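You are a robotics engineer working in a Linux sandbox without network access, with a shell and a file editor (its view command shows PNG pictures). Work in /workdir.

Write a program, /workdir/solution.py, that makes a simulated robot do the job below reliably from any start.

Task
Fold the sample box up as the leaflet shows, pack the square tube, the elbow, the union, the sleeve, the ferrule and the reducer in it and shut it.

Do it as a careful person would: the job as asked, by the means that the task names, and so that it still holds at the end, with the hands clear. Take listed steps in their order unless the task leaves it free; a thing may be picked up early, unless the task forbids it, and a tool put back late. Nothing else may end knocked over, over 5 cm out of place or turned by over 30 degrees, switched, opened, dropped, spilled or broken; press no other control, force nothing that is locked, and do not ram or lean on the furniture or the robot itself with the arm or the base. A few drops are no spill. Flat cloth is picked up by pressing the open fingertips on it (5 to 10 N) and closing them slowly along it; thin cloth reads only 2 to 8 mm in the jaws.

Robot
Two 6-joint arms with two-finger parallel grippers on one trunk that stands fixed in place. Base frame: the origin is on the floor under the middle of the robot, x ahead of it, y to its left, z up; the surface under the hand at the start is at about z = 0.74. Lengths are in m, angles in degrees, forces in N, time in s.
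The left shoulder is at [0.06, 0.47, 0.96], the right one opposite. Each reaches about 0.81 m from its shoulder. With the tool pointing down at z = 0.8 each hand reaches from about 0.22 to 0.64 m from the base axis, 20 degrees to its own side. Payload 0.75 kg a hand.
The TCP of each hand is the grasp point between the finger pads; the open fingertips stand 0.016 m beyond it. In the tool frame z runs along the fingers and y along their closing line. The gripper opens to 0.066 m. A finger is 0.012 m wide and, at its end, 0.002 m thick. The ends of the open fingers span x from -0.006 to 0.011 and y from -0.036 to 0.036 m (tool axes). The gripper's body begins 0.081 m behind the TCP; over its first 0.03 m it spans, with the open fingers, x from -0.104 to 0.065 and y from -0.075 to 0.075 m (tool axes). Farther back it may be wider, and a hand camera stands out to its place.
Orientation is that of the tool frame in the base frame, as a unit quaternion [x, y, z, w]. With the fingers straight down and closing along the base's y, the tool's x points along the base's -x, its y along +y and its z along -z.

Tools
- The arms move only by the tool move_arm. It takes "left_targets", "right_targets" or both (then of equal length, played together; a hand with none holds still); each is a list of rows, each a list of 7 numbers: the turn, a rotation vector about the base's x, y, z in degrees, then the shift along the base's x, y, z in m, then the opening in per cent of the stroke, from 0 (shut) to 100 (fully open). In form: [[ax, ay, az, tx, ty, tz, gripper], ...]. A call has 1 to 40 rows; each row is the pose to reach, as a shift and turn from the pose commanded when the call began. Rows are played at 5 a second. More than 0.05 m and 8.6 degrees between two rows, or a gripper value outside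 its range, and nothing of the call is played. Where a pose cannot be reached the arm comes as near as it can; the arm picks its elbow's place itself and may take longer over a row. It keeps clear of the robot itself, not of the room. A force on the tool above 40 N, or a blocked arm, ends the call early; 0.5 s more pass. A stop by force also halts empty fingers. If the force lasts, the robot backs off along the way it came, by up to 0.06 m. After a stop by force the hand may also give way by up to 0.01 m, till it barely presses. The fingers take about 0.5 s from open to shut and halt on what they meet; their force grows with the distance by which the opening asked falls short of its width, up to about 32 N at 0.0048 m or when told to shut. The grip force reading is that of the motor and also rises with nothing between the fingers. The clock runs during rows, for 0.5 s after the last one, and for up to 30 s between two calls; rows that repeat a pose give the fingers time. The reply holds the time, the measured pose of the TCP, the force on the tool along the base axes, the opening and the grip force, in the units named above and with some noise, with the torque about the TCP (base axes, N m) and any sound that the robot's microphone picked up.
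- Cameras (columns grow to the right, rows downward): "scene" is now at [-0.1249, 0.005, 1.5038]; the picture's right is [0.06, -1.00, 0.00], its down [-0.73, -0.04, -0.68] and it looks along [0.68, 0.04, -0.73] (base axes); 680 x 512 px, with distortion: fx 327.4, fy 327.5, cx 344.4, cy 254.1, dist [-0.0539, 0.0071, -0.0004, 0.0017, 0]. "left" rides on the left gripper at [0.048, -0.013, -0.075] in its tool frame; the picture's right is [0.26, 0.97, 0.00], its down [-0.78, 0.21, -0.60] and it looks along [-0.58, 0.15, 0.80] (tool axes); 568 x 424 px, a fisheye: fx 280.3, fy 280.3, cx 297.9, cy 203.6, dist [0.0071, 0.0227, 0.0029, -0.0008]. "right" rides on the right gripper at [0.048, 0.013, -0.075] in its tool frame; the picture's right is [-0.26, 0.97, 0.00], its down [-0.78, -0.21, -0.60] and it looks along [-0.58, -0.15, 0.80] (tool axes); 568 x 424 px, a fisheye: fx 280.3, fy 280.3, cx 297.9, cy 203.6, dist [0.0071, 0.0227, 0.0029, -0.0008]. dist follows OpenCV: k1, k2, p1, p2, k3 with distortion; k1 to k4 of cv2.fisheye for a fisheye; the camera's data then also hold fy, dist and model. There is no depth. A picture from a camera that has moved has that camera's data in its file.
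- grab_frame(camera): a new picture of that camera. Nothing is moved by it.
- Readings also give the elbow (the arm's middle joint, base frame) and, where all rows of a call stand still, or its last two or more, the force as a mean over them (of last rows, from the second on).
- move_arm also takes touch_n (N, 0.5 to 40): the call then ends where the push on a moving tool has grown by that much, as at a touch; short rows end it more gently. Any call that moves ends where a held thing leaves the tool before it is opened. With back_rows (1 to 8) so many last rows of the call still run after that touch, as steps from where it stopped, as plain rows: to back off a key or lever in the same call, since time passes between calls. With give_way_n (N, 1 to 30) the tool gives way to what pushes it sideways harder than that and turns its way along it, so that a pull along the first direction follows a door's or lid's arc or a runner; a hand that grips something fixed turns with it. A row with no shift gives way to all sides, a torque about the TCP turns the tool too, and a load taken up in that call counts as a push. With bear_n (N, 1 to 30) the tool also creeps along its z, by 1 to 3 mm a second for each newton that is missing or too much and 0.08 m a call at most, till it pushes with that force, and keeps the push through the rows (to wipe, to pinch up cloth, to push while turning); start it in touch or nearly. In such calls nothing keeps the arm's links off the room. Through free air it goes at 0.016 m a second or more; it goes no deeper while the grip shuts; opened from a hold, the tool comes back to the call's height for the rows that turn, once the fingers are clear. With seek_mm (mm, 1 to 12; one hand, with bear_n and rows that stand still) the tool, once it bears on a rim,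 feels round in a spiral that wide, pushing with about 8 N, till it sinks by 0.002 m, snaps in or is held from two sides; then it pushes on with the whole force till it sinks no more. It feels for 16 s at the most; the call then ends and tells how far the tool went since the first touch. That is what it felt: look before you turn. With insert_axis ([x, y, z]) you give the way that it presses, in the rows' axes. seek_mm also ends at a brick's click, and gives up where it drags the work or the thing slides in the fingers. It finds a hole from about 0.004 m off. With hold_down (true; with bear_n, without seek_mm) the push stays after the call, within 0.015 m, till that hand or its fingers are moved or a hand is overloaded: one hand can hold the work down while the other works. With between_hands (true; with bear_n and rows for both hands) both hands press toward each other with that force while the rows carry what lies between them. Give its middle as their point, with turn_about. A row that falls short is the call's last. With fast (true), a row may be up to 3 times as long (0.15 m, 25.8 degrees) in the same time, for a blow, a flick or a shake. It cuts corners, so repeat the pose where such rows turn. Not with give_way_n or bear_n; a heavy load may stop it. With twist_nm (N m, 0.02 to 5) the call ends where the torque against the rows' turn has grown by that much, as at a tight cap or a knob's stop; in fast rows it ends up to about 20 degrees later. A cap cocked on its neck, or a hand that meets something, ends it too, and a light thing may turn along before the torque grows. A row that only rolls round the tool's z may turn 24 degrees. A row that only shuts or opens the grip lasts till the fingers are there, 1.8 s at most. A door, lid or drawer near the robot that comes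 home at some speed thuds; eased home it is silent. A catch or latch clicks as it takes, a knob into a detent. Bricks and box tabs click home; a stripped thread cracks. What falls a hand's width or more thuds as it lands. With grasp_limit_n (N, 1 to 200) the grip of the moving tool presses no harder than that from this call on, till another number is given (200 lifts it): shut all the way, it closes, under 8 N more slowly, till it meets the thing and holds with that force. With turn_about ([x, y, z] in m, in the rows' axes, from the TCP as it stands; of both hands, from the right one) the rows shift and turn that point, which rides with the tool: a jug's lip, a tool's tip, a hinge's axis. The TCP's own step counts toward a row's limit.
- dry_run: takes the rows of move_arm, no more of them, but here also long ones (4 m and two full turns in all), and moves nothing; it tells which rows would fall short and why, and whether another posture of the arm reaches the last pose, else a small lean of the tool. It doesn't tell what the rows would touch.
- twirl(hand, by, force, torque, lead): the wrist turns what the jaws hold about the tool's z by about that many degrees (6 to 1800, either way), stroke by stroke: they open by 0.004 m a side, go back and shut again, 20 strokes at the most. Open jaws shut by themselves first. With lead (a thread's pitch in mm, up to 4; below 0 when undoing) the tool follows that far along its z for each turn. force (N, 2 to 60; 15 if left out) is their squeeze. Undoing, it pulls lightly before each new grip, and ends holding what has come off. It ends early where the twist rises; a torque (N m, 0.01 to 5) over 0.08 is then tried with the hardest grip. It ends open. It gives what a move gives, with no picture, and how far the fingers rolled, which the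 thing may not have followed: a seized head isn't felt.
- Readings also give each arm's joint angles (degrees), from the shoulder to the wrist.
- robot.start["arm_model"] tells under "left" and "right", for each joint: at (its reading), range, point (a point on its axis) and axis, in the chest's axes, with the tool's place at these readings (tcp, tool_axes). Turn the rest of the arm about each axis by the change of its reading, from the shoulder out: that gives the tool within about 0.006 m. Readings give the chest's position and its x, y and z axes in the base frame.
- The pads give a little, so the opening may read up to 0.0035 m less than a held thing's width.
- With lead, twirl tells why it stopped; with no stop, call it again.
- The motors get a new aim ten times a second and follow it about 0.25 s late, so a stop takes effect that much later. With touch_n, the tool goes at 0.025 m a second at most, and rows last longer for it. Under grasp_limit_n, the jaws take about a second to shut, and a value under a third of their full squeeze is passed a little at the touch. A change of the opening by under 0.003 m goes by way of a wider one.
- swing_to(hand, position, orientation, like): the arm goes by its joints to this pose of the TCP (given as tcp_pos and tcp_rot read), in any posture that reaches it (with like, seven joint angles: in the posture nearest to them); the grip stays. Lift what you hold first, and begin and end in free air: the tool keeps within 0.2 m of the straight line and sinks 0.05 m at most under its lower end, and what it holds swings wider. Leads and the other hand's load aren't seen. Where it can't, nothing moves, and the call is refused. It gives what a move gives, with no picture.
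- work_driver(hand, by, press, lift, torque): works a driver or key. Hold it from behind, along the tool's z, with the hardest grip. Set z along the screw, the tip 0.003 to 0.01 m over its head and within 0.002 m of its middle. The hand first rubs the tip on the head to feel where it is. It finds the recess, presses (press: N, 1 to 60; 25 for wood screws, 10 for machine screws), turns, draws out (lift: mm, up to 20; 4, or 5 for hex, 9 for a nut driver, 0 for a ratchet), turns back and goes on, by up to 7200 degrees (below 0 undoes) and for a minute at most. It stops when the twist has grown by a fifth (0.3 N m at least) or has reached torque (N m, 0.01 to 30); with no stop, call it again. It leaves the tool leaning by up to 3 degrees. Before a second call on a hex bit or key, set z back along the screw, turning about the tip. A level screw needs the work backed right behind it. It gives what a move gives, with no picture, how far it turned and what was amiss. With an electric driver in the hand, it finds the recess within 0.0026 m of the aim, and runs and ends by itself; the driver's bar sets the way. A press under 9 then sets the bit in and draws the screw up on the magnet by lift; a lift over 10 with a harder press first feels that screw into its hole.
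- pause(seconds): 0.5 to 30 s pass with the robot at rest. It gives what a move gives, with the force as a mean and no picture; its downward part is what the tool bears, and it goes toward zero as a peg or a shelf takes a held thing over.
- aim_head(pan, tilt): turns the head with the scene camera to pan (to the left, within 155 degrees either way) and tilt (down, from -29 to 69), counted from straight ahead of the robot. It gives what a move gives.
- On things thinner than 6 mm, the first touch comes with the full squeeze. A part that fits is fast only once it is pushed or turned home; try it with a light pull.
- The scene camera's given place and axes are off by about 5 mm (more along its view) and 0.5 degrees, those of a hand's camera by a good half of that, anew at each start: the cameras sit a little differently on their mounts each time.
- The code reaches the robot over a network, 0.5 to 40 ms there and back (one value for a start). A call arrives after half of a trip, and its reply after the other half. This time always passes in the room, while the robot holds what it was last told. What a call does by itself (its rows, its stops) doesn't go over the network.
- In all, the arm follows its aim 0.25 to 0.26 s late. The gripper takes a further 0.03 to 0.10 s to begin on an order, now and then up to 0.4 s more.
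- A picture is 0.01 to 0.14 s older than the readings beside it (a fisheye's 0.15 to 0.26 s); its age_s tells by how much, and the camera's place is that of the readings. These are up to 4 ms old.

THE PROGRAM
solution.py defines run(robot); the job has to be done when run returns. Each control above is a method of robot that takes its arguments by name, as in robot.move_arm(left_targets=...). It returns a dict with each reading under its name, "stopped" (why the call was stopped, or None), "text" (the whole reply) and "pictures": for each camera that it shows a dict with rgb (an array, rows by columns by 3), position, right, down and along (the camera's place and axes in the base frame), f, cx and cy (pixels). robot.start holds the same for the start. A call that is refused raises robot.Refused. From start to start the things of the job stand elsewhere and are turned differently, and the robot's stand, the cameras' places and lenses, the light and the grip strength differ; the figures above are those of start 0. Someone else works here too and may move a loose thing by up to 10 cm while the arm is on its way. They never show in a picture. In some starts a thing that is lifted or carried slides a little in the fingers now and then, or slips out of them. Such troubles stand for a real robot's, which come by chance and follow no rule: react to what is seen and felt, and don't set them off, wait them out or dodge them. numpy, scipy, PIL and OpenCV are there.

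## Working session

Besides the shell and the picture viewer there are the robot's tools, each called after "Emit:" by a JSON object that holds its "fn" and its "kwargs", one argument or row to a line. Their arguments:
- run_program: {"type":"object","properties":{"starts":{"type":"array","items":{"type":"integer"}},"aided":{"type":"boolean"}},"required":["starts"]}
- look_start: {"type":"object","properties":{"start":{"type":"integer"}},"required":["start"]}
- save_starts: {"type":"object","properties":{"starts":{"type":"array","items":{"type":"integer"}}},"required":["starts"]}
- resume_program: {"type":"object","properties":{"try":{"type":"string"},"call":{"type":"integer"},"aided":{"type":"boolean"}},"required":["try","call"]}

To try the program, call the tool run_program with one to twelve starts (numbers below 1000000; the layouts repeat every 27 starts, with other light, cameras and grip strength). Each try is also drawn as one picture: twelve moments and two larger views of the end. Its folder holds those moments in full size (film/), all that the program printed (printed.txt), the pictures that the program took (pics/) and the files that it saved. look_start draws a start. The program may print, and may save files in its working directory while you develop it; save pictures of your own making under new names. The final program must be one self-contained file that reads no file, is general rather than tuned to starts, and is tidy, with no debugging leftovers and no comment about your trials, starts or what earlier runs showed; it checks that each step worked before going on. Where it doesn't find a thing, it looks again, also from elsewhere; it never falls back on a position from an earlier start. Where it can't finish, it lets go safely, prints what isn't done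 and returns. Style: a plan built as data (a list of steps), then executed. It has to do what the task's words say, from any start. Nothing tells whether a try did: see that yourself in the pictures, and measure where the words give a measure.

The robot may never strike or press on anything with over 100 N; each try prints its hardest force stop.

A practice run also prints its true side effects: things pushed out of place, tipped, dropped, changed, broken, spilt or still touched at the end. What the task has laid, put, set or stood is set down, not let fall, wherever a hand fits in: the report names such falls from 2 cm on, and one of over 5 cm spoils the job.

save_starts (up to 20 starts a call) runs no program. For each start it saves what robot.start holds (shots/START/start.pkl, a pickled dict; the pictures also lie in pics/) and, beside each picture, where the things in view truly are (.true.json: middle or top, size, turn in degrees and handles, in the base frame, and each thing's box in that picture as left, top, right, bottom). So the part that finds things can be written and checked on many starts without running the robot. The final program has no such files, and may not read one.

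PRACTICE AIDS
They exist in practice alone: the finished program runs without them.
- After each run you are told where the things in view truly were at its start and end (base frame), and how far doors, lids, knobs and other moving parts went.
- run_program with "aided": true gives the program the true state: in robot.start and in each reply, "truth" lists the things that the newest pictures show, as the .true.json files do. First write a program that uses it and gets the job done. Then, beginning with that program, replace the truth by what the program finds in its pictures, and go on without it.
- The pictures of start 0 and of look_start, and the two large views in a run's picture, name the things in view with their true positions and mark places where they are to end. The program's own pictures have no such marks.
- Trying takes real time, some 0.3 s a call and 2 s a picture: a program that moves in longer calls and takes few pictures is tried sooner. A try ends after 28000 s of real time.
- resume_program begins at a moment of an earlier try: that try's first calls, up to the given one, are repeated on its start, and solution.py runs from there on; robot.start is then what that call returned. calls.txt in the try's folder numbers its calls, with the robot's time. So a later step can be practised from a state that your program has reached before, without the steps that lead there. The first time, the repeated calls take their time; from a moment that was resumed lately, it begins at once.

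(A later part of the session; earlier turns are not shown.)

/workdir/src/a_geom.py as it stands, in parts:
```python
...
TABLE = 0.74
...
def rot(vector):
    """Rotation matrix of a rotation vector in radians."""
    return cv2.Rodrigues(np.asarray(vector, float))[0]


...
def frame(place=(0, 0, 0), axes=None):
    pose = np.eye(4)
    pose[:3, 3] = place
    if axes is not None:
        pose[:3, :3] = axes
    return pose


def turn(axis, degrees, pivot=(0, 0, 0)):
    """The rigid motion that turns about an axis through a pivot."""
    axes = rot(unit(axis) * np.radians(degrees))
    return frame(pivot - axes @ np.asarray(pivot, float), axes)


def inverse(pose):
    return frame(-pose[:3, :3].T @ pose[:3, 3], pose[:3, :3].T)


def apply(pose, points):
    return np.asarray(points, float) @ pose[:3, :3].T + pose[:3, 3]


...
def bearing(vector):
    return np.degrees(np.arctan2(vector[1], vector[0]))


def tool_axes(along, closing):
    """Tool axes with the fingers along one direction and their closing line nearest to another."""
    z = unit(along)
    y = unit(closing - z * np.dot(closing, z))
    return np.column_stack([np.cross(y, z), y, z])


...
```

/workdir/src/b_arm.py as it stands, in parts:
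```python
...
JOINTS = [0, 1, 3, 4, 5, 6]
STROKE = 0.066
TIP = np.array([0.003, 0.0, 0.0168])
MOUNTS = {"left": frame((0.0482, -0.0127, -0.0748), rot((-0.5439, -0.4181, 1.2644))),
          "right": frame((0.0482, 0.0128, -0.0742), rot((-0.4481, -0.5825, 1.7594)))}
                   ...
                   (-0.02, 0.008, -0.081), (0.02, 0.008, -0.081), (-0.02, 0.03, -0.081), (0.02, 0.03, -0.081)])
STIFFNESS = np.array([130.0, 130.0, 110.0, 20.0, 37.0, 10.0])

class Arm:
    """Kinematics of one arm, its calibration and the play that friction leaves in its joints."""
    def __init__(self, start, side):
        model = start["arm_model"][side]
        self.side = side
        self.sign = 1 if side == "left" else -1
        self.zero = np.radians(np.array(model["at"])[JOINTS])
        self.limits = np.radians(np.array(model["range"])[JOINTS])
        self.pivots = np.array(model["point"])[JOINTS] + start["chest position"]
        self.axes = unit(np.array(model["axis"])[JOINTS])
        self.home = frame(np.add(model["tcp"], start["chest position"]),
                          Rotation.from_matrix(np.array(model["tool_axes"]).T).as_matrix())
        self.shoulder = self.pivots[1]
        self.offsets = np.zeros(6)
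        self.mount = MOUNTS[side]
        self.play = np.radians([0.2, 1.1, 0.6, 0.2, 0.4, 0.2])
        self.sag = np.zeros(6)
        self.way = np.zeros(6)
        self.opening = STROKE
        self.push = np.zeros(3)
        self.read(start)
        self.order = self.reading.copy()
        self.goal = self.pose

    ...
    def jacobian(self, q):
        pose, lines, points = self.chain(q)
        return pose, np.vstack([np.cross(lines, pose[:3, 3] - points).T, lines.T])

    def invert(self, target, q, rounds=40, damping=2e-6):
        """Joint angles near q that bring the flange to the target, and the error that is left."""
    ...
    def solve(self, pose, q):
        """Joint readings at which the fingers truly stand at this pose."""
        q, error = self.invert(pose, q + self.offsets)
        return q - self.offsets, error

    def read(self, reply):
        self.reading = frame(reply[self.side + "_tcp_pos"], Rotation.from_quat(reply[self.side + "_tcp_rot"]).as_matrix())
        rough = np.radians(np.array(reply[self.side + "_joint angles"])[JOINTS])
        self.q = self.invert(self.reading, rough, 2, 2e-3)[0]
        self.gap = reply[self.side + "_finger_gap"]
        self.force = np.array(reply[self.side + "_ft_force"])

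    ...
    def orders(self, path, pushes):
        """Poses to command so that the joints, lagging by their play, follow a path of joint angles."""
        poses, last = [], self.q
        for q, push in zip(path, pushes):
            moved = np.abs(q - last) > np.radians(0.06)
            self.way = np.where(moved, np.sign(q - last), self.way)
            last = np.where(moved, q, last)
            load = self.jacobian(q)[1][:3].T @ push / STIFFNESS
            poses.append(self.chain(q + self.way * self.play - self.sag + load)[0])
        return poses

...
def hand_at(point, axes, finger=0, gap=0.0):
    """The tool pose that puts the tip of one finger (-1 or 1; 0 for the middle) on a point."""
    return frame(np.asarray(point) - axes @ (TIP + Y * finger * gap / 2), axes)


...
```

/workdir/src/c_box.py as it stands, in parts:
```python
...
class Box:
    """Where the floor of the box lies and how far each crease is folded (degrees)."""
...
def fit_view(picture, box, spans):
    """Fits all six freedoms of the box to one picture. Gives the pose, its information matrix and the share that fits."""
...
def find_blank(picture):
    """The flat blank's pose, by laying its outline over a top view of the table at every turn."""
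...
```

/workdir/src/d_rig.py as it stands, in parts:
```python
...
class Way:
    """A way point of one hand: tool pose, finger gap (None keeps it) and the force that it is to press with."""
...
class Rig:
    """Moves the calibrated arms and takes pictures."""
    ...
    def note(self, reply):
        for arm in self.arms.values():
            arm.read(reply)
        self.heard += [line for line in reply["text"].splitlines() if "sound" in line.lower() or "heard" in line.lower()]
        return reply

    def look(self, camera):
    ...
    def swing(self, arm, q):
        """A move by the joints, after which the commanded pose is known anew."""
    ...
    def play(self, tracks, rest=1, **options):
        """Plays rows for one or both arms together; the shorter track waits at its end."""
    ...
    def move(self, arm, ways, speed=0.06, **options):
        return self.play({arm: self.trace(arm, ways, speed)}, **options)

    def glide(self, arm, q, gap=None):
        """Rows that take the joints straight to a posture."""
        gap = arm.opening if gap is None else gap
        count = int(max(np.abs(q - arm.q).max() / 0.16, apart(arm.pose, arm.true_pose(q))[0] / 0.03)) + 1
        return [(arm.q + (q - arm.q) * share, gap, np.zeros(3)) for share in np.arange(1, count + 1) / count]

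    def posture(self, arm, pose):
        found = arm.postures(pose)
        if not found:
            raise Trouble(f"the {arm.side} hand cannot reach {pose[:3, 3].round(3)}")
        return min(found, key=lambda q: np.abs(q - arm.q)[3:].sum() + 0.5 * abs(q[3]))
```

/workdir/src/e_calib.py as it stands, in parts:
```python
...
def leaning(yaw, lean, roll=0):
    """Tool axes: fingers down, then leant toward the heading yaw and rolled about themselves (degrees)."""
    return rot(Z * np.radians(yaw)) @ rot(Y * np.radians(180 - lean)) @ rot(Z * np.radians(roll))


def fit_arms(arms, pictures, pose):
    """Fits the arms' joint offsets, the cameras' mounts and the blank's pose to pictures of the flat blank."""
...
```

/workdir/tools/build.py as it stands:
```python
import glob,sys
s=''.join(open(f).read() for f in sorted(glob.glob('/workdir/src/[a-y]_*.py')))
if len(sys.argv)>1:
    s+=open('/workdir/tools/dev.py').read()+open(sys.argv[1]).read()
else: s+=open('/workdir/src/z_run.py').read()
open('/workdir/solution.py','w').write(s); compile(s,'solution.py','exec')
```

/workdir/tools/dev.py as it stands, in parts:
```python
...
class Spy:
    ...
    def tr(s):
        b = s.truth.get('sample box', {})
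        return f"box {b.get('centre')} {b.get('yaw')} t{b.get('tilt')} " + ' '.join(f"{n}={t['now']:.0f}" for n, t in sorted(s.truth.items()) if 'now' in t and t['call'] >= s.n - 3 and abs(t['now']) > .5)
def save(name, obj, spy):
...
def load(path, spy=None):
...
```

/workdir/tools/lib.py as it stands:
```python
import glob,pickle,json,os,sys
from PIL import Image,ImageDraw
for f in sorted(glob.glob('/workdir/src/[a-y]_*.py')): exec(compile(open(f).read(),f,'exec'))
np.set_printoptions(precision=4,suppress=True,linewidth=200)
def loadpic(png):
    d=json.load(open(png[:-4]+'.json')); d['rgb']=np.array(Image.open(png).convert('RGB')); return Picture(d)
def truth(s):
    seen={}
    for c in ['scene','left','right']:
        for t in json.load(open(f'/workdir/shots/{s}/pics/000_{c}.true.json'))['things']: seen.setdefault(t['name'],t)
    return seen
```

View /workdir/start0/pics/000_scene.png

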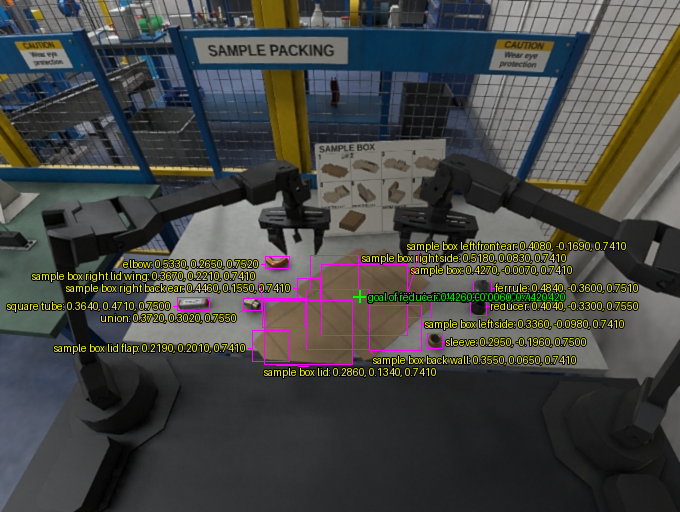

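```bash
cd /workdir; ls runs runs/007_start0 runs/007_start0/film pics; cat runs/007_start0/printed.txt | cut -c1-260
```

```text
pics:

runs:
003_start7
004_start7
005_start24
005_start7
006_start7
007_start0

runs/007_start0:
cal.pkl
calls.txt
film
film.png
log.pkl
pics
printed.txt
scoop.pkl
solution.py

runs/007_start0/film:
00_0s.png
01_4s.png
02_10s.png
03_18s.png
04_37s.png
05_43s.png
06_45s.png
07_46s.png
08_47s.png
09_49s.png
10_50s.png
11_50s.png
swing err [ 0.3  1.7 -0.2 -0.1  0.1  0.4] [-1. -1.  1.  1. -1. -1.]
swing err [ 0.3  1.7 -0.2 -0.2  0.1  0.4] [-1. -1.  1.  1. -1. -1.]
l way [ 1.  1. -1.  1. -1.  1.] q-cmd [-0.02, -0.01, 0.96, -0.16, 0.17, -0.04] tip [-2.2  0.6 -8.8]
r way [ 1.  1. -1.  1. -1.  1.] q-cmd [-0.08, 0.04, 0.75, -0.04, 0.16, -0.27] tip [-1.4  0.3 -7.9]
l way [ 1.  1.  1. -1. -1. -1.] q-cmd [-0.11, 0.09, 0.02, 0.16, -0.0, -0.1] tip [ -3.3   3.6 -11.1]
r way [ 1.  1.  1. -1. -1. -1.] q-cmd [-0.07, 0.12, -0.03, -0.2, 0.3, 0.16] tip [ -3.3  -4.6 -10.8]
l way [-1.  1. -1.  1.  1. -1.] q-cmd [0.15, 0.0, 1.19, -0.08, -0.46, 0.04] tip [ -4.    2.8 -11.5]
r way [-1.  1. -1.  1.  1. -1.] q-cmd [0.16, 0.06, 1.13, -0.07, -0.67, -0.05] tip [ -3.3  -2.1 -11.4]
l way [ 1.  1.  1.  1. -1. -1.] q-cmd [0.02, 0.28, -0.16, -0.13, 0.19, 0.24] tip [ -5.2   1.3 -14.3]
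r way [ 1.  1.  1.  1. -1. -1.] q-cmd [-0.25, 0.15, 0.11, -0.26, 0.29, 0.21] tip [ -5.2  -4.2 -14.5]
l way [ 1. -1.  1. -1.  1.  1.] q-cmd [-0.17, 2.03, 0.15, -0.07, -0.47, 0.07] tip [ -2.9   5.7 -10. ]
r way [ 1. -1.  1. -1.  1.  1.] q-cmd [-0.22, 1.93, 0.16, 0.0, -0.52, -0.18] tip [-2.8 -5.6 -9.2]
l way [-1. -1.  1.  1. -1. -1.] q-cmd [0.25, 1.87, -0.16, -0.12, 0.09, 0.26] tip [-2.5  2.5 -6.4]
r way [-1. -1.  1.  1.  1. -1.] q-cmd [0.18, 1.95, -0.24, -0.09, -0.05, 0.17] tip [-3.5 -4.2 -6.5]
l way [-1.  1. -1.  1. -1. -1.] q-cmd [0.27, 0.09, 0.76, -0.79, 0.21, 0.89] tip [-2.7  2.6 -9.2]
r way [-1.  1. -1.  1. -1. -1.] q-cmd [0.02, 0.11, 0.47, -0.29, 0.53, 0.24] tip [-1.3 -2.2 -7.8]
{'left': 7, 'right': 7} [433.4  -7.7 740.8] 44.86703986474468 box [0.427, -0.007, 0.741] 45.0 t0  12.001561958
left [-0.8 -0.2 -0.1  2.2 -1.1 -1.2] [ 5.6 -1.1 -4.9]
right [-1.7 -0.1  0.   4.1 -0.7  0.9] [-0.7  0.4  3.2]
0.8824404761904762
== saved cal after call 25 t=22.4
pin [ 0.3 -2.9  2.7] [-11.2  13.7  17.3]
pin 2 [ 1.1 -3.1  2.8] [ 5.7 -9.  21.1]
pin 4 [ 0.9 -3.1  3. ] [ 10.  -13.2  21.6]
pin 6 [ 1.  -2.8  3. ] [  9.7 -14.8  24.9]
pin 8 [ 0.9 -2.6  3. ] [ 15.7 -19.2  27.2]
  [32 move_arm t=44.7] stopped in row 7 (right hand): the force on the tool passed its limit at 45 N (the readings are from after the stop); the commanded pose is now the measured one ['stops so far: 1, the hardest at 45 N', 'stopped in row 7 (right hand): the
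down tip [-178.    -0.7    0.8] [-1.   0.2  3.9] box [0.433, -0.015, 0.741] 45.0 t0 
  [35 move_arm t=46.0] stopped in row 4 (right hand): the force on the tool passed its limit at 43 N (the readings are from after the stop); the commanded pose is now the measured one ['stops so far: 2, the hardest at 45 N', 'stopped in row 4 (right hand): the
0.16 tip [-175.6   -0.4    0.7] [-3.3 -4.3  3.5] box [0.433, -0.015, 0.741] 45.0 t0 
  [38 move_arm t=47.3] stopped in row 4 (right hand): the force on the tool passed its limit at 40 N (the readings are from after the stop); the commanded pose is now the measured one ['stops so far: 3, the hardest at 45 N', 'stopped in row 4 (right hand): the
0.152 tip [-171.3    0.4    0.9] [-1.1 -0.5  3. ] box [0.433, -0.015, 0.741] 45.0 t0 
  [41 move_arm t=48.6] stopped in row 4 (right hand): the force on the tool passed its limit at 41 N (the readings are from after the stop); the commanded pose is now the measured one ['stops so far: 4, the hardest at 45 N', 'stopped in row 4 (right hand): the
0.145 tip [-167.2    1.3    0.7] [ 2.6  5.1 -0.7] box [0.433, -0.015, 0.741] 45.0 t0 
  [44 move_arm t=49.9] stopped in row 4 (right hand): the force on the tool passed its limit at 41 N (the readings are from after the stop); the commanded pose is now the measured one ['stops so far: 5, the hardest at 45 N', 'stopped in row 4 (right hand): the
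0.135 tip [-163.3    1.3    0.7] [-0.6 -0.1  4.3] box [0.433, -0.015, 0.741] 45.0 t0 
== saved scoop after call 46 t=49.9
```

View /workdir/runs/007_start0/film.png

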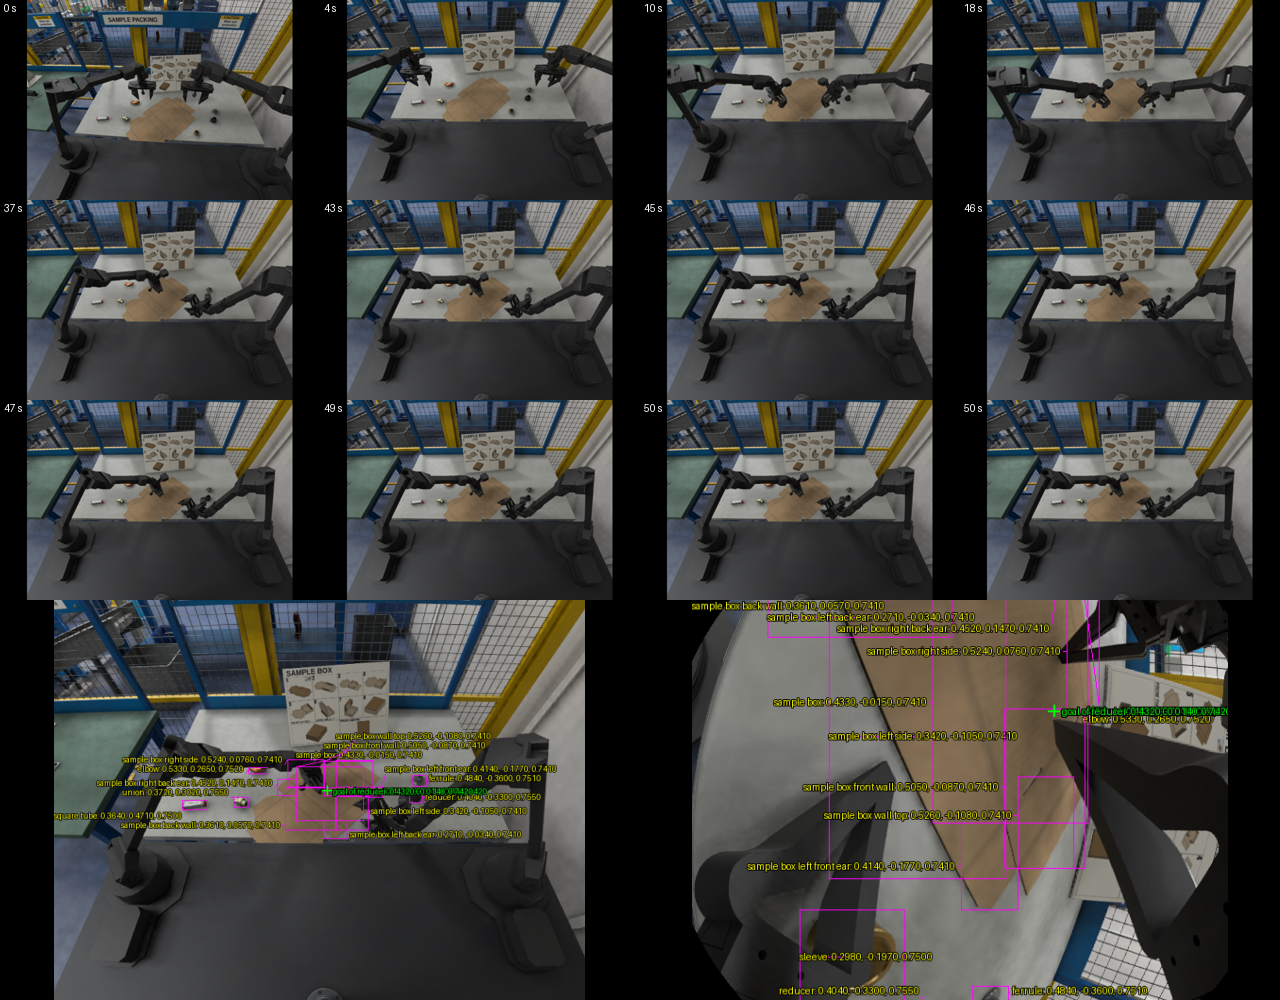

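```bash
cd /workdir; cat runs/007_start0/calls.txt | cut -c1-200 | tail -25; python3 - <<'E'
import pickle
L=pickle.load(open('runs/007_start0/log.pkl','rb'))
print(L[31][3].keys())
for t in L[32][3]['truth']: print(t)
E
```

```text
22 19.6 s grab_frame
23 22.4 s move_arm
24 22.4 s grab_frame
25 22.5 s grab_frame
26 37.1 s move_arm
27 39.1 s move_arm
28 40.0 s move_arm
29 40.9 s move_arm
30 41.9 s move_arm
31 42.8 s move_arm
32 44.7 s move_arm
33 44.7 s grab_frame
34 44.8 s grab_frame
35 46.0 s move_arm
36 46.0 s grab_frame
37 46.0 s grab_frame
38 47.3 s move_arm
39 47.3 s grab_frame
40 47.3 s grab_frame
41 48.6 s move_arm
42 48.6 s grab_frame
43 48.6 s grab_frame
44 49.9 s move_arm
45 49.9 s grab_frame
46 50.0 s grab_frame
dict_keys(['stopped', 'time', 'left_tcp_pos', 'left_tcp_rot', 'left_ft_force', 'left_ft_torque', 'left_finger_gap', 'left_finger_force', 'left_joint angles', 'left_elbow', 'right_tcp_pos', 'right_tcp_rot', 'right_ft_force', 'right_ft_torque', 'right_finger_gap', 'right_finger_force', 'right_joint angles', 'right_elbow', "right joints allow a turn about the tool's z of", 'chest position', 'chest axes', 'head pan, tilt', 'stops so far', 'stopped in row 7 (right hand)', 'truth'])
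{'name': 'sample box', 'centre': [0.433, -0.015, 0.741], 'size': [0.202, 0.149, 0.002], 'yaw': 45.0, 'tilt': 0, 'foot_top_z': [0.74, 0.742]}
{'name': 'square tube', 'centre': [0.364, 0.471, 0.75], 'size': [0.08, 0.02, 0.02], 'yaw': 99.0, 'tilt': 0, 'foot_top_z': [0.74, 0.76]}
{'name': 'sample box inside', 'top': [0.432, -0.014, 0.742], 'size': [0.176, 0.116], 'yaw': 45.0}
{'name': 'elbow', 'centre': [0.533, 0.265, 0.752], 'size': [0.059, 0.059, 0.031], 'yaw': -130.0, 'tilt': 7, 'foot_top_z': [0.731, 0.773]}
{'name': 'union', 'centre': [0.372, 0.302, 0.755], 'size': [0.044, 0.035, 0.03], 'yaw': 70.0, 'tilt': 0, 'foot_top_z': [0.74, 0.77]}
{'name': 'sleeve', 'centre': [0.296, -0.196, 0.75], 'size': [0.033, 0.033, 0.02], 'yaw': 131.0, 'tilt': 0, 'foot_top_z': [0.74, 0.76]}
{'name': 'ferrule', 'centre': [0.484, -0.36, 0.751], 'size': [0.05, 0.05, 0.022], 'yaw': -45.0, 'tilt': 0, 'foot_top_z': [0.74, 0.762]}
{'name': 'reducer', 'centre': [0.404, -0.33, 0.755], 'size': [0.042, 0.042, 0.03], 'yaw': 157.0, 'tilt': 0, 'foot_top_z': [0.74, 0.77]}
{'name': 'sample box left side', 'centre': [0.342, -0.105, 0.741], 'moves': 'turns', 'axis': [-0.71, 0.71, 0.0], 'pivot': [0.361, -0.086, 0.741], 'now': 0.1, 'shut_open': [90.0, 0.0]}
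{'name': 'sample box back wall', 'centre': [0.361, 0.057, 0.741], 'moves': 'turns', 'axis': [0.71, 0.71, 0.0], 'pivot': [0.38, 0.038, 0.741], 'now': 0.1, 'shut_open': [90.0, 0.0]}
{'name': 'sample box right side', 'centre': [0.523, 0.076, 0.741], 'moves': 'turns', 'axis': [0.71, -0.71, 0.0], 'pivot': [0.504, 0.057, 0.741], 'now': 0.2, 'shut_open': [90.0, 0.0]}
{'name': 'sample box left back ear', 'centre': [0.271, -0.034, 0.741], 'handles': [[0.263, -0.01, 0.741]], 'moves': 'turns', 'axis': [0.71, 0.71, 0.0], 'pivot': [0.291, -0.055, 0.741], 'now': 0.1, 'shut_open': [90.0, 0.0]}
{'name': 'sample box front wall', 'centre': [0.505, -0.087, 0.741], 'moves': 'turns', 'axis': [-0.71, -0.71, 0.0], 'pivot': [0.486, -0.068, 0.741], 'now': -0.0, 'shut_open': [90.0, 0.0]}
{'name': 'sample box left front ear', 'centre': [0.414, -0.177, 0.741], 'handles': [[0.438, -0.185, 0.741]], 'moves': 'turns', 'axis': [-0.71, -0.71, 0.0], 'pivot': [0.393, -0.157, 0.741], 'now': -0.0, 'shut_open': [90.0, 0.0]}
{'name': 'sample box right back ear', 'centre': [0.452, 0.147, 0.741], 'handles': [[0.433, 0.16, 0.741]], 'moves': 'turns', 'axis': [0.71, 0.71, 0.0], 'pivot': [0.473, 0.127, 0.741], 'now': 0.2, 'shut_open': [90.0, 0.0]}
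{'name': 'sample box wall top', 'centre': [0.525, -0.107, 0.741], 'moves': 'turns', 'axis': [-0.71, -0.71, 0.0], 'pivot': [0.524, -0.106, 0.741], 'now': -0.0, 'shut_open': [90.0, 0.0]}
```

```bash
cd /workdir; python3 - <<'E'
exec(open('/workdir/tools/lib.py').read())
for s in range(27):
    t=truth(s); b=t['sample box']; T=frame(b['centre'])@turn(Z,b['yaw'])
    print(s,b['centre'][:2],b['yaw'],' '.join(f"{n[:3]}{apply(inverse(T),t[n]['centre'])[:2].round(2).tolist()}" for n in ['square tube','elbow','union','sleeve','ferrule','reducer'] if n in t))
E
```

```text
0 [0.427, -0.007] 45.0 squ[0.29, 0.38] elb[0.27, 0.12] uni[0.18, 0.26] sle[-0.23, -0.04] fer[-0.21, -0.29] red[-0.24, -0.21]
1 [0.44, 0.082] 152.0 squ[-0.07, -0.37] elb[0.25, -0.24] uni[0.08, -0.41] sle[-0.07, 0.51] fer[-0.27, 0.26] red[-0.2, 0.32]
2 [0.426, 0.021] 173.0 squ[-0.18, -0.37] elb[-0.08, -0.32] uni[-0.23, -0.22] sle[-0.27, 0.42] fer[-0.13, 0.43] red[-0.24, 0.34]
3 [0.443, 0.098] 11.0 squ[0.26, 0.24] elb[0.07, 0.35] uni[-0.01, 0.43] sle[-0.24, -0.34] fer[-0.09, -0.5] red[-0.14, -0.34]
4 [0.388, -0.128] -18.0 squ[-0.22, 0.46] elb[-0.06, 0.55] uni[-0.12, 0.37] sle[0.38, -0.14] fer[0.28, -0.07] red[0.1, -0.31]
5 [0.403, 0.02] 157.0 squ[0.24, -0.36] elb[0.14, -0.29] uni[-0.08, -0.35] sle[-0.26, 0.18] fer[-0.15, 0.39] red[-0.02, 0.29]
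6 [0.393, 0.18] -177.0 squ[0.04, -0.42] elb[-0.13, -0.19] uni[-0.28, -0.25] sle[0.08, 0.38] fer[-0.16, 0.51] red[-0.1, 0.41]
7 [0.442, 0.01] 180.0 squ[0.14, -0.44] elb[-0.03, -0.38] uni[-0.15, -0.25] sle[-0.08, 0.31] fer[0.05, 0.36] red[-0.02, 0.52]
8 [0.429, 0.031] 175.0 squ[0.16, -0.27] elb[0.03, -0.28] uni[-0.11, -0.23] sle[0.12, 0.37] fer[0.04, 0.39] red[-0.25, 0.36]
9 [0.415, 0.087] 151.0 squ[0.04, -0.22] elb[0.07, -0.31] uni[0.26, -0.2] sle[-0.23, 0.39] fer[-0.48, 0.3] red[-0.15, 0.39]
10 [0.416, -0.04] 28.0 squ[0.1, 0.36] elb[0.29, 0.23] uni[0.17, -0.15] sle[-0.32, -0.39] fer[-0.1, -0.3] red[-0.24, -0.31]
11 [0.484, 0.119] 172.0 squ[-0.23, -0.18] elb[0.11, -0.29] uni[0.21, -0.33] sle[-0.14, 0.39] fer[0.02, 0.51] red[-0.12, 0.3]
12 [0.409, 0.037] -180.0 squ[-0.23, -0.39] elb[-0.01, -0.35] uni[-0.27, -0.31] sle[-0.22, 0.41] fer[0.0, 0.36] red[0.1, 0.38]
13 [0.441, -0.031] -163.0 squ[-0.17, -0.39] elb[-0.15, -0.27] uni[0.02, -0.43] sle[-0.02, 0.31] fer[0.18, 0.25] red[0.11, 0.32]
14 [0.386, -0.025] 164.0 squ[-0.15, -0.34] elb[-0.02, -0.41] uni[0.15, -0.21] sle[-0.32, 0.28] fer[-0.05, 0.35] red[-0.29, 0.36]
15 [0.449, 0.083] 171.0 squ[-0.13, -0.25] elb[-0.04, -0.22] uni[0.16, -0.21] sle[0.09, 0.37] fer[-0.07, 0.44] red[-0.14, 0.36]
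16 [0.395, 0.043] -178.0 squ[0.03, -0.3] elb[-0.14, -0.26] uni[-0.17, -0.4] sle[-0.08, 0.46] fer[-0.22, 0.3] red[-0.26, 0.39]
17 [0.339, 0.029] 163.0 squ[0.16, -0.34] elb[-0.05, -0.35] uni[-0.24, -0.36] sle[-0.29, 0.36] fer[-0.2, 0.26] red[-0.11, 0.3]
18 [0.433, -0.17] 10.0 squ[-0.0, 0.38] elb[0.17, 0.4] uni[-0.01, 0.51] sle[0.05, -0.27] fer[-0.16, -0.17] red[0.12, -0.36]
19 [0.461, 0.124] 144.0 squ[0.2, -0.16] elb[0.07, -0.32] uni[-0.06, -0.29] sle[-0.31, 0.25] fer[-0.2, 0.46] red[-0.21, 0.36]
20 [0.408, 0.06] 144.0 squ[0.21, -0.15] elb[0.21, -0.25] uni[0.13, -0.2] sle[-0.28, 0.24] fer[-0.25, 0.31] red[-0.33, 0.5]
21 [0.443, -0.022] 175.0 squ[-0.06, -0.51] elb[-0.08, -0.41] uni[-0.11, -0.33] sle[0.11, 0.25] fer[-0.17, 0.46] red[0.09, 0.33]
22 [0.444, 0.057] -178.0 squ[0.12, -0.34] elb[-0.06, -0.36] uni[-0.29, -0.29] sle[-0.03, 0.54] fer[-0.17, 0.4] red[-0.13, 0.3]
23 [0.317, 0.1] -175.0 squ[0.02, -0.29] elb[-0.15, -0.36] uni[-0.08, -0.29] sle[-0.25, 0.43] fer[0.03, 0.32] red[0.05, 0.49]
24 [0.38, -0.057] 1.0 squ[0.26, 0.44] elb[0.07, 0.37] uni[0.22, 0.31] sle[0.14, -0.28] fer[0.27, -0.22] red[-0.11, -0.21]
25 [0.46, 0.081] 173.0 squ[0.19, -0.2] elb[0.03, -0.3] uni[-0.09, -0.29] sle[0.05, 0.4] fer[-0.28, 0.26] red[-0.33, 0.45]
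26 [0.439, -0.064] 173.0 squ[0.13, -0.47] elb[0.06, -0.31] uni[0.14, -0.24] sle[-0.1, 0.4] fer[0.1, 0.4] red[-0.01, 0.37]
```

```bash
cd /workdir; python3 - <<'E'
from PIL import Image,ImageDraw
W=Image.new('RGB',(6*300,5*190))
for s in range(27):
    im=Image.open(f'shots/{s}/pics/000_scene.png').convert('RGB').crop((110,130,590,434)).resize((300,190),Image.LANCZOS); ImageDraw.Draw(im).text((3,3),str(s),fill=(255,255,0)); W.paste(im,((s%6)*300,(s//6)*190))
W.save('pics/all.png')
E
```

```text
(no output)
```

View /workdir/pics/all.png

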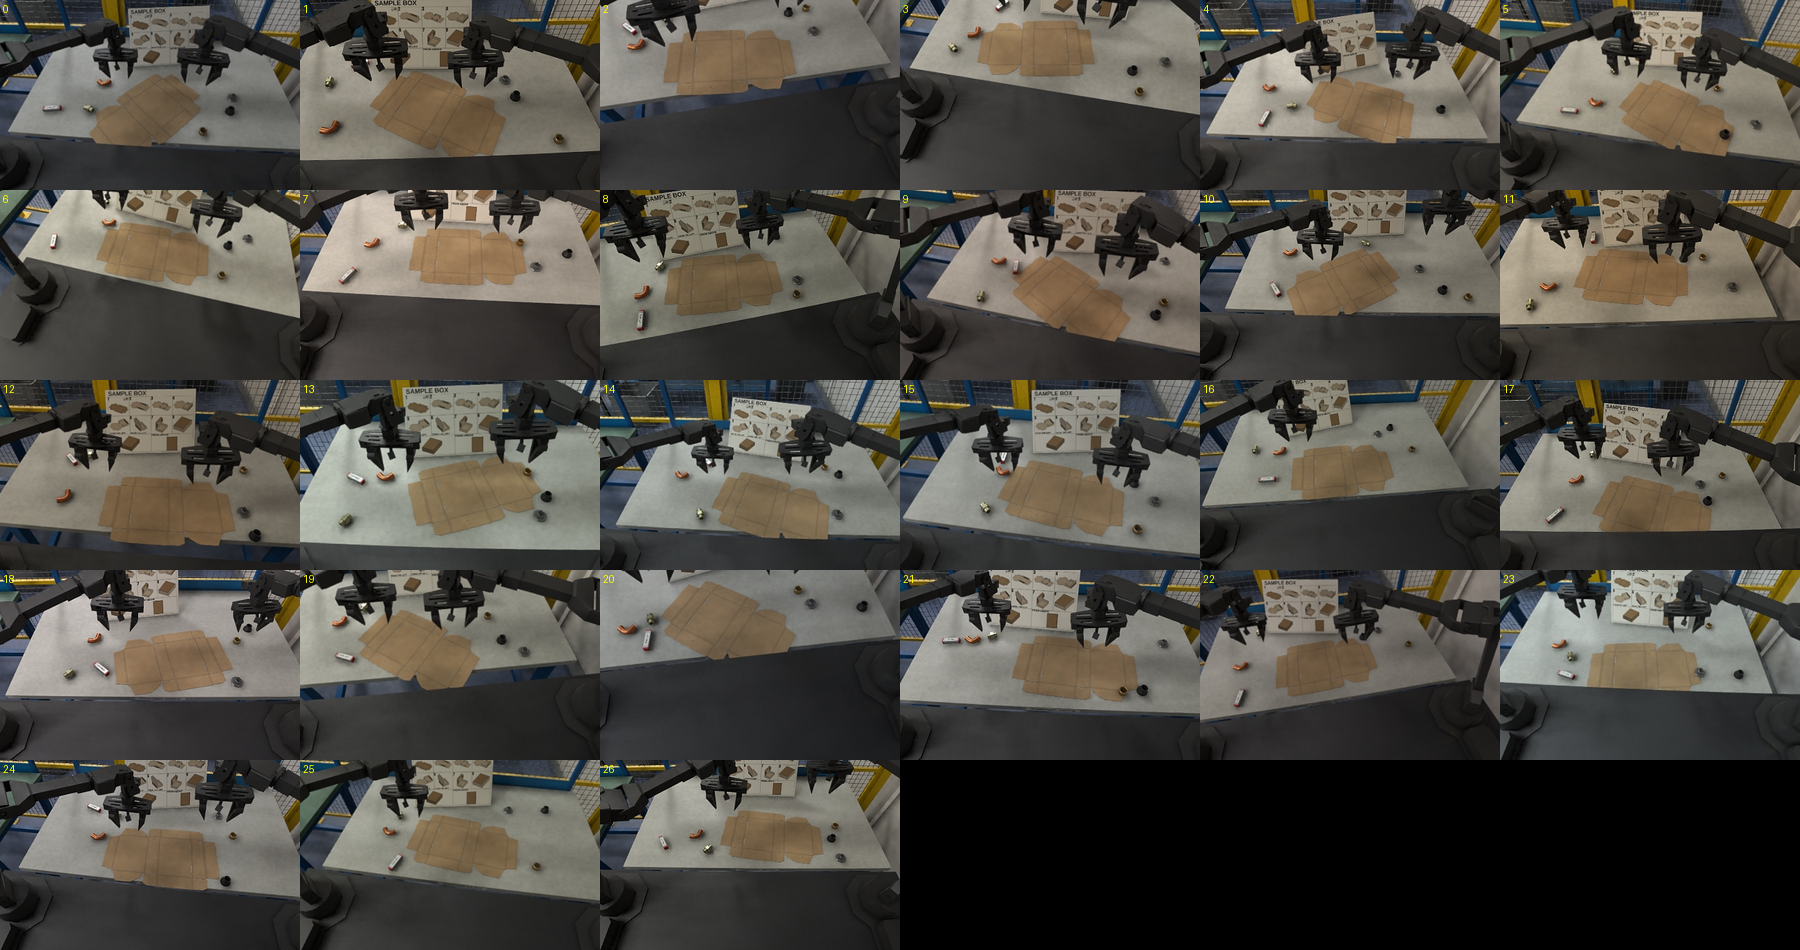

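```bash
cd /workdir; python3 - <<'E'
import re
s=open('src/b_arm.py').read()
s=s.replace("self.play = np.radians([0.2, 1.1, 0.6, 0.2, 0.4, 0.2])","self.play = np.radians([0.17, 0.9, 0.5, 0.15, 0.35, 0.15])")
s=s.replace("self.sag = np.zeros(6)","self.sag = np.radians([0.03, 1.0, 0.5, 0.0, -0.15, 0.05])")
open('src/b_arm.py','w').write(s)
E
cat > exp/e2.py <<'E'
def run(robot):
    spy=Spy(robot); rig=Rig(spy); A=rig.arms; t0=time.process_time()
    for a in A.values():
        rig.swing(a,rig.posture(a,frame((0.33,0.33*a.sign,1.0),leaning(0,0))))
    rig.note(spy.aim_head(pan=0,tilt=55))
    sc=rig.look('scene'); T=find_blank(sc)
    pics={s:[] for s in A}; LOG=[]
    for x,y,z,yaw,lean,roll in [(0.30,0.19,0.93,0,0,0),(0.30,0.15,0.86,-45,5,0),(0.42,0.2,0.88,-90,10,0),(0.45,0.15,0.85,-70,25,30),(0.32,0.14,0.85,0,20,40),(0.27,0.2,0.85,-45,5,-10),(0.37,0.22,0.83,-70,20,0)]:
        rig.play({a:rig.glide(a,rig.posture(a,frame((x,y*a.sign+T[1,3]*.5,z),leaning(yaw*a.sign,lean,roll*a.sign)))) for a in A.values()},rest=2)
        for s,a in A.items():
            pics[s].append(rig.look(s)); e=a.q-a.invert(a.order,a.q)[0]
            print(s[0],'way',a.way,'q-cmd',np.degrees(e).round(2).tolist(),'tip',(a.pose-a.goal)[:3,3]*1000)
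    T,n=fit_arms(A,pics,T); print(n,T[:3,3]*1000,bearing(T[:3,0]),spy.tr(),time.process_time()-t0)
    for s,a in A.items(): print(s,np.degrees(a.offsets),(a.mount-MOUNTS[s])[:3,3]*1000)
    F,_,sh=fit_view(sc,Box(T),(6,4,3,2,2)); rig.scene_error=T@inverse(F); print(sh)
    rig.blank=T; save('cal',rig,spy)
    L,R=A['left'],A['right']
    p=apply(T,[0.0,-0.23,0]); p[2]=TABLE
    pin=hand_at(p,leaning(-60,10,0))
    rig.play({L:rig.glide(L,rig.posture(L,frame(Z*.04)@pin),0)})
    for z in (10,6,4,2,0,-2,-4,-6,-8,-10,-6,-2,2,6):
        rig.move(L,[Way(frame(Z*z*.001)@pin)],speed=.02); print('z',z,(L.pose-pin)[:3,3]*1000,L.force,np.degrees(L.q-L.invert(L.order,L.q)[0]).round(2).tolist())
    pickle.dump(spy.log,open('log.pkl','wb'))
E
python3 tools/build.py exp/e2.py
```

```text
(no output)
```

Emit:
{"fn": "run_program", "kwargs": {
  "starts": [12],
  "aided": true
}}

```text
start 12: the program ran to its end; ended at 50 s after 40 calls; force stops 0; side effects: none; picture: runs/008_start12/film.png
truly, at the start (base frame, m): sample box middle [0.409, 0.037, 0.741], turned -180.0 degrees; square tube middle [0.642, 0.426, 0.75], turned 44.0 degrees; sample box inside top [0.409, 0.036, 0.742], turned -180.0 degrees; elbow middle [0.422, 0.386, 0.752], turned -74.0 degrees; union middle [0.674, 0.343, 0.755], turned -92.0 degrees; sleeve middle [0.631, -0.371, 0.75], turned 3.0 degrees; ferrule middle [0.408, -0.326, 0.751], turned -142.0 degrees; reducer middle [0.309, -0.344, 0.755], turned -159.0 degrees; sample box inner wall middle [0.408, 0.198, 0.741], turned to -0.0 degrees (shut 90.0, open 0.0); sample box wall top middle [0.408, 0.169, 0.741], turned to -0.0 degrees (shut 90.0, open 0.0); sample box front wall middle [0.408, 0.139, 0.741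], turned to -0.0 degrees (shut 90.0, open 0.0); sample box right lid wing middle [0.292, -0.167, 0.741], turned to 0.0 degrees (shut 90.0, open 0.0); sample box right front ear middle [0.281, 0.138, 0.741], turned to -0.0 degrees (shut 90.0, open 0.0); sample box right back ear middle [0.282, -0.064, 0.741], turned to 0.0 degrees (shut 90.0, open 0.0); sample box lid middle [0.41, -0.162, 0.741], turned to 0.0 degrees (shut 90.0, open 0.0); sample box back wall middle [0.41, -0.064, 0.741], turned to -0.0 degrees (shut 90.0, open 0.0)
truly, at the end (base frame, m): sample box middle [0.409, 0.037, 0.741], turned -180.0 degrees; square tube middle [0.642, 0.426, 0.75], turned 44.0 degrees; sample box inside top [0.409, 0.036, 0.742], turned -180.0 degrees; elbow middle [0.422, 0.386, 0.752], turned -74.0 degrees; union middle [0.674, 0.343, 0.755], turned -92.0 degrees; sleeve middle [0.631, -0.371, 0.75], turned 3.0 degrees; ferrule middle [0.408, -0.326, 0.751], turned -142.0 degrees; reducer middle [0.309, -0.344, 0.755], turned -159.0 degrees; sample box inner wall middle [0.408, 0.198, 0.741], turned to -0.0 degrees (shut 90.0, open 0.0); sample box wall top middle [0.408, 0.169, 0.741], turned to -0.0 degrees (shut 90.0, open 0.0); sample box lid middle [0.41, -0.162, 0.741], turned to 0.0 degrees (shut 90.0, open 0.0); sample box lid flap middle [0.411, -0.256, 0.741], turned to -0.0 degrees (shut 90.0, open 0.0); sample box right lid wing middle [0.292, -0.167, 0.741], turned to 0.0 degrees (shut 90.0, open 0.0); sample box front wall middle [0.408, 0.139, 0.741], turned to -0.0 degrees (shut 90.0, open 0.0); sample box back wall middle [0.41, -0.064, 0.741], turned to -0.0 degrees (shut 90.0, open 0.0); sample box right front ear middle [0.281, 0.138, 0.741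], turned to -0.0 degrees (shut 90.0, open 0.0)
truly, parts that move: sample box inner wall turns from 90 (shut) to 0 (open) degrees: -0 at the start, -0 to -0 on the way, -0 at the end; sample box wall top turns from 90 (shut) to 0 (open) degrees: -0 at the start, -0 to -0 on the way, -0 at the end; sample box front wall turns from 90 (shut) to 0 (open) degrees: -0 at the start, -0 to -0 on the way, -0 at the end; sample box right lid wing turns from 90 (shut) to 0 (open) degrees: 0 at the start, 0 to 0 on the way, 0 at the end; sample box right front ear turns from 90 (shut) to 0 (open) degrees: -0 at the start, -0 to -0 on the way, -0 at the end; sample box right back ear turns from 90 (shut) to 0 (open) degrees: 0 at the start, 0 to 0 on the way, 0 at the end; sample box lid turns from 90 (shut) to 0 (open) degrees: 0 at the start, 0 to 0 on the way, 0 at the end; sample box back wall turns from 90 (shut) to 0 (open) degrees: -0 at the start, -0 to -0 on the way, -0 at the end
q-cmd [0.09, 0.23, -0.18, -0.0, 0.49, 0.7] tip [-0.9 -0.7 -0.1]
r way [ 1.  1.  1. -1. -1. -1.] q-cmd [-0.31, 0.04, 0.23, 0.11, 0.1, -0.27] tip [ 0.5 -1.6 -0.6]
l way [-1.  1. -1.  1.  1. -1.] q-cmd [0.16, 0.14, 0.72, -0.37, -0.37, 0.38] tip [1.4 0.2 0.9]
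r way [-1.  1. -1.  1.  1. -1.] q-cmd [0.05, 0.28, 0.43, -0.08, 0.24, 0.02] tip [ 0.9 -0.3  1.2]
l way [ 1.  1.  1.  1. -1. -1.] q-cmd [-0.07, 0.13, 0.16, -0.23, 0.04, -0.02] tip [-0.7  0.1 -1. ]
r way [ 1.  1.  1.  1. -1. -1.] q-cmd [-0.26, 0.17, 0.2, -0.09, 0.25, 0.21] tip [-0.6 -1.5 -1.7]
l way [ 1. -1.  1. -1.  1.  1.] q-cmd [-0.09, 1.98, 0.17, 0.0, -0.26, -0.1] tip [-0.8  1.8 -1.3]
r way [ 1. -1.  1. -1.  1.  1.] q-cmd [-0.19, 2.05, 0.1, 0.33, -0.16, -0.4] tip [-0.8 -2.1 -1.8]
l way [-1. -1.  1.  1.  1. -1.] q-cmd [0.14, 1.79, 0.06, 0.08, -0.18, 0.13] tip [-1.   0.9  0.3]
r way [-1. -1.  1.  1. -1. -1.] q-cmd [0.3, 1.78, 0.01, -0.31, 0.2, 0.46] tip [-0.1  0.3  0.7]
l way [-1.  1. -1.  1. -1. -1.] q-cmd [0.13, 0.2, 0.56, -0.15, 0.35, 0.29] tip [ 2.3 -1.   1.2]
r way [-1.  1. -1.  1. -1. -1.] q-cmd [0.11, 0.17, 0.37, -0.29, 0.34, 0.08] tip [3.5 1.6 2.3]
{'left': 7, 'right': 7} [407.4  39.8 740.8] -179.04645204196842 box [0.409, 0.037, 0.741] -180.0 t0  12.54427302
left [-0.8  0.   0.   0.7  1.8 -3.3] [ 2.1 -1.7  0.9]
right [ 1.   0.2 -0.  -2.2 -0.8 -0. ] [-0.2  0.3  2.2]
0.9924812030075187
== saved cal after call 25 t=23.0
z 10 [-0.5 -0.1  9.6] [2.5 0.5 4.7] [-0.07, 0.24, -0.23, -0.38, 0.67, 0.38]
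z 6 [-0.  -0.1  4.9] [-0.1 -1.1  5.1] [0.12, 0.37, -0.23, 0.15, 0.48, -0.08]
z 4 [ 0.1 -0.   3.6] [ 3.5 -0.3  3.1] [-0.11, 0.22, -0.16, -0.05, 0.39, 0.16]
z 2 [-0.7 -0.2  1.9] [ 0.5 -1.   4.7] [-0.02, 0.1, -0.02, -0.38, 0.36, 0.57]
z 0 [-0.3  0.3 -0.1] [ 0.7 -1.2  9.2] [0.27, 0.11, -0.04, -0.56, 0.37, 0.58]
z -2 [-0.3  0.3 -0.1] [-2.4  0.5  9.8] [0.26, -0.2, -0.03, -0.68, 0.67, 0.71]
z -4 [-0.2  0.3 -0.2] [-4.   2.1 14.3] [0.26, -0.53, 0.06, -0.74, 0.78, 0.88]
z -6 [ 0.6  0.3 -0.5] [-21.4  12.2  22.4] [0.14, -0.68, 0.8, -0.67, 1.33, 0.66]
z -8 [ 0.6  0.3 -0.5] [-3.2  1.6 25.4] [-0.07, -1.16, 0.31, 0.44, 0.81, -0.5]
z -10 [ 0.6  0.2 -0.5] [-20.2  13.6  28.2] [-0.25, -1.48, 1.31, -0.0, 1.07, 0.03]
z -6 [ 0.6  0.3 -0.4] [-18.1  11.6  21.2] [-0.19, -0.83, 1.19, -0.12, 0.63, 0.29]
z -2 [ 0.4  0.1 -0.2] [-12.1   6.    9.2] [-0.11, -0.14, 0.88, -0.3, -0.1, 0.2]
z 2 [-1.2 -0.1  0.1] [ 6.9 -3.  -8. ] [-0.02, 2.25, -0.18, -0.37, -0.18, 0.17]
z 6 [-1.5  0.9  3.9] [ 5.9 -4.4 -8.3] [0.14, 2.23, -0.08, -0.1, -0.11, -0.14]
```

```bash
cd /workdir; cat > tools/kp.py <<'E'
exec(open('/workdir/tools/lib.py').read())
import sys
run=sys.argv[1]; s=int(run.split('start')[1])
start=pickle.load(open(f'shots/{s}/start.pkl','rb'))
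L=pickle.load(open(f'{run}/log.pkl','rb'))
A={k:Arm(start,k) for k in ('left','right')}
rows={k:[] for k in A}
for n,name,k,r in L:
    if name=='swing_to':
        a=A[k['hand']]; a.order=frame(k['position'],Rotation.from_quat(k['orientation']).as_matrix())
    if name=='move_arm':
        for side,a in A.items():
            if side+'_targets' in k:
                t=k[side+'_targets'][-1]; a.order=frame(a.order[:3,3]+t[3:6],rot(np.radians(t[:3]))@a.order[:3,:3])
                a.read(r); qc=a.invert(a.order,a.q)[0]
                q=np.radians(np.array(r[side+'_joint angles'])[JOINTS])
                J=a.jacobian(a.q)[1]; tau=-J.T@np.r_[r[side+'_ft_force'],r[side+'_ft_torque']]
                rows[side].append((np.degrees(qc-q),tau,np.degrees(q)))
                if r['stopped']: a.order=a.reading.copy()
for side in A:
    e,t,q=[np.array(c) for c in zip(*rows[side])]
    if side=='left':
        for a,b in zip(e,t): print(a.round(2),b.round(2))
    for j in range(6):
        p=np.polyfit(e[:,j],t[:,j],1); print(side,j,'kp Nm/rad',round(p[0]*57.3),'zero at',(-p[1]/p[0]).round(2),'res',np.std(t[:,j]-np.polyval(p,e[:,j])).round(2))
E
python3 tools/kp.py runs/008_start12
```

```text
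[ 0.2  -0.2  -0.7  -0.12 -0.25  0.31] [ 0.49 -0.27 -2.67  0.3  -1.91  0.06]
[-0.07 -0.17  0.18  0.05 -0.52 -0.65] [ 0.25  1.9   1.53  0.   -0.01 -0.08]
[-0.11 -0.17 -0.69  0.29  0.29 -0.29] [-0.5  -1.08 -3.85  0.12 -1.96 -0.  ]
[ 0.07 -0.09 -0.1   0.2  -0.05  0.01] [ 0.13  1.94  2.05 -0.18  0.46  0.05]
[ 0.13 -1.95 -0.09  0.08  0.23  0.12] [-0.29 -0.66  2.78  0.26  1.88  0.  ]
[-0.15 -1.81 -0.03 -0.06  0.11 -0.09] [-0.62 -0.79  2.19 -0.15  1.88  0.04]
[-0.17 -0.19 -0.54  0.22 -0.24 -0.4 ] [-0.62  0.14 -2.53  0.11 -1.57  0.  ]
[-0.14 -0.24 -0.58 -0.02  0.13  0.42] [-0.58 -0.24 -2.91 -0.07 -1.38 -0.03]
[ 0.1  -0.26  0.19  0.36 -0.54 -0.3 ] [0.61 1.94 1.54 0.13 0.24 0.05]
[-0.14 -0.34  0.19 -0.02 -0.35 -0.16] [-0.49  1.83  0.97 -0.07 -0.1   0.06]
[ 0.1  -0.23  0.08  0.2  -0.35 -0.19] [ 0.59  1.54  1.72  0.02  0.41 -0.02]
[ 0.   -0.11  0.08  0.6  -0.46 -0.7 ] [-0.26  1.71  1.03 -0.12 -0.06 -0.02]
[-0.24 -0.1   0.07  0.51 -0.36 -0.53] [-0.32  3.57  2.08 -0.11  0.13  0.02]
[-0.24  0.22  0.06  0.63 -0.66 -0.57] [-0.37  3.03  0.58 -0.08 -0.61  0.01]
[-0.24  0.54  0.05  0.66 -0.86 -0.71] [-0.15  4.27  0.44 -0.02 -0.99  0.02]
[-0.14  0.75 -0.77  0.68 -1.36 -0.75] [-0.05  3.97 -6.2   0.15 -4.11 -0.09]
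[ 0.06  1.17 -0.28 -0.39 -0.85  0.41] [-0.16  8.68  2.92 -0.13 -0.69 -0.  ]
[ 0.2   1.49 -1.3   0.13 -1.15 -0.23] [ 0.62  5.86 -5.34  0.24 -4.27 -0.09]
[ 0.2   0.85 -1.17  0.18 -0.66 -0.25] [ 0.39  4.12 -5.06  0.21 -3.47 -0.07]
[ 0.1   0.22 -0.94  0.34  0.14 -0.38] [-0.35  1.18 -3.79 -0.01 -2.14 -0.04]
[ 0.1  -2.21  0.18  0.21  0.14  0.08] [ 0.31 -1.41  1.91  0.14  1.53  0.11]
[-0.14 -2.24  0.18 -0.02  0.05  0.24] [-0.24 -1.56  1.76 -0.16  1.47 -0.04]
left 0 kp Nm/rad 113 zero at 0.01 res 0.29
left 1 kp Nm/rad 119 zero at -1.1 res 1.44
left 2 kp Nm/rad 320 zero at -0.2 res 1.3
left 3 kp Nm/rad 1 zero at -2.83 res 0.15
left 4 kp Nm/rad 129 zero at -0.03 res 1.43
left 5 kp Nm/rad 2 zero at -0.16 res 0.05
right 0 kp Nm/rad 86 zero at 0.19 res 0.25
right 1 kp Nm/rad 37 zero at -1.19 res 0.89
right 2 kp Nm/rad 319 zero at -0.43 res 1.54
right 3 kp Nm/rad -25 zero at 0.21 res 0.16
right 4 kp Nm/rad 195 zero at -0.14 res 1.47
right 5 kp Nm/rad -5 zero at 0.36 res 0.04
```

```bash
cd /workdir; python3 - <<'E'
s=open('src/b_arm.py').read()
s=s.replace("STIFFNESS = np.array([130.0, 130.0, 110.0, 20.0, 37.0, 10.0])","STIFFNESS = np.array([100.0, 265.0, 227.0, 15.0, 37.0, 10.0])")
s=s.replace("poses, last = [], self.q\n","poses, last = [], self.solve(self.goal, self.q)[0]\n")
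open('src/b_arm.py','w').write(s)
E
cat > exp/e3.py <<'E'
def run(robot):
    spy=Spy(robot); rig=load('/workdir/runs/008_start12/cal.pkl',spy); A=rig.arms; T=rig.blank
    L,R=A['left'],A['right']
    bx,by=T[:3,0],T[:3,1]
    pin=hand_at(apply(T,[0.0,-0.03,0.0008]),leaning(60,25,0))
    ax=tool_axes(by*np.sin(np.radians(10))-Z*np.cos(np.radians(10)),-by)
    def tip(y,z): p=apply(T,[0,y,0]); p[2]=TABLE+z; return hand_at(p,ax,1,STROKE)
    rig.play({R:rig.glide(R,rig.posture(R,frame(Z*.04)@pin),0),L:rig.glide(L,rig.posture(L,tip(-.195,.04)))})
    rig.move(R,[Way(frame(Z*.005)@pin),Way(pin),Way(pin,push=-Z*8)]); print('pin',(R.pose-pin)[:3,3]*1000,R.force)
    def st(tag):
        p=apply(inverse(T),apply(L.pose,TIP+Y*L.gap/2)); rig.look('scene'); rig.look('left'); print(tag,'tip',p*1000,L.force,spy.tr())
    rig.move(L,[Way(tip(-.195,.006)),Way(tip(-.193,0),push=-Z*1.5)]); st('down')
    rig.move(L,[Way(tip(-.185,0),push=-Z*1.5),Way(tip(-.185,0),push=-Z*1.5+by*4)],speed=.02); st('edge')
    save('edge',rig,spy)
    for a in (3,8,15,30):
        r=0.1104; c,s=np.cos(np.radians(a)),np.sin(np.radians(a))
        rig.move(L,[Way(tip(-.0746-r*c,r*s),push=(by*c-Z*s)*4)],speed=.02); st(a)
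    pickle.dump(spy.log,open('log.pkl','wb'))
E
python3 tools/build.py exp/e3.py
```

```text
(no output)
```

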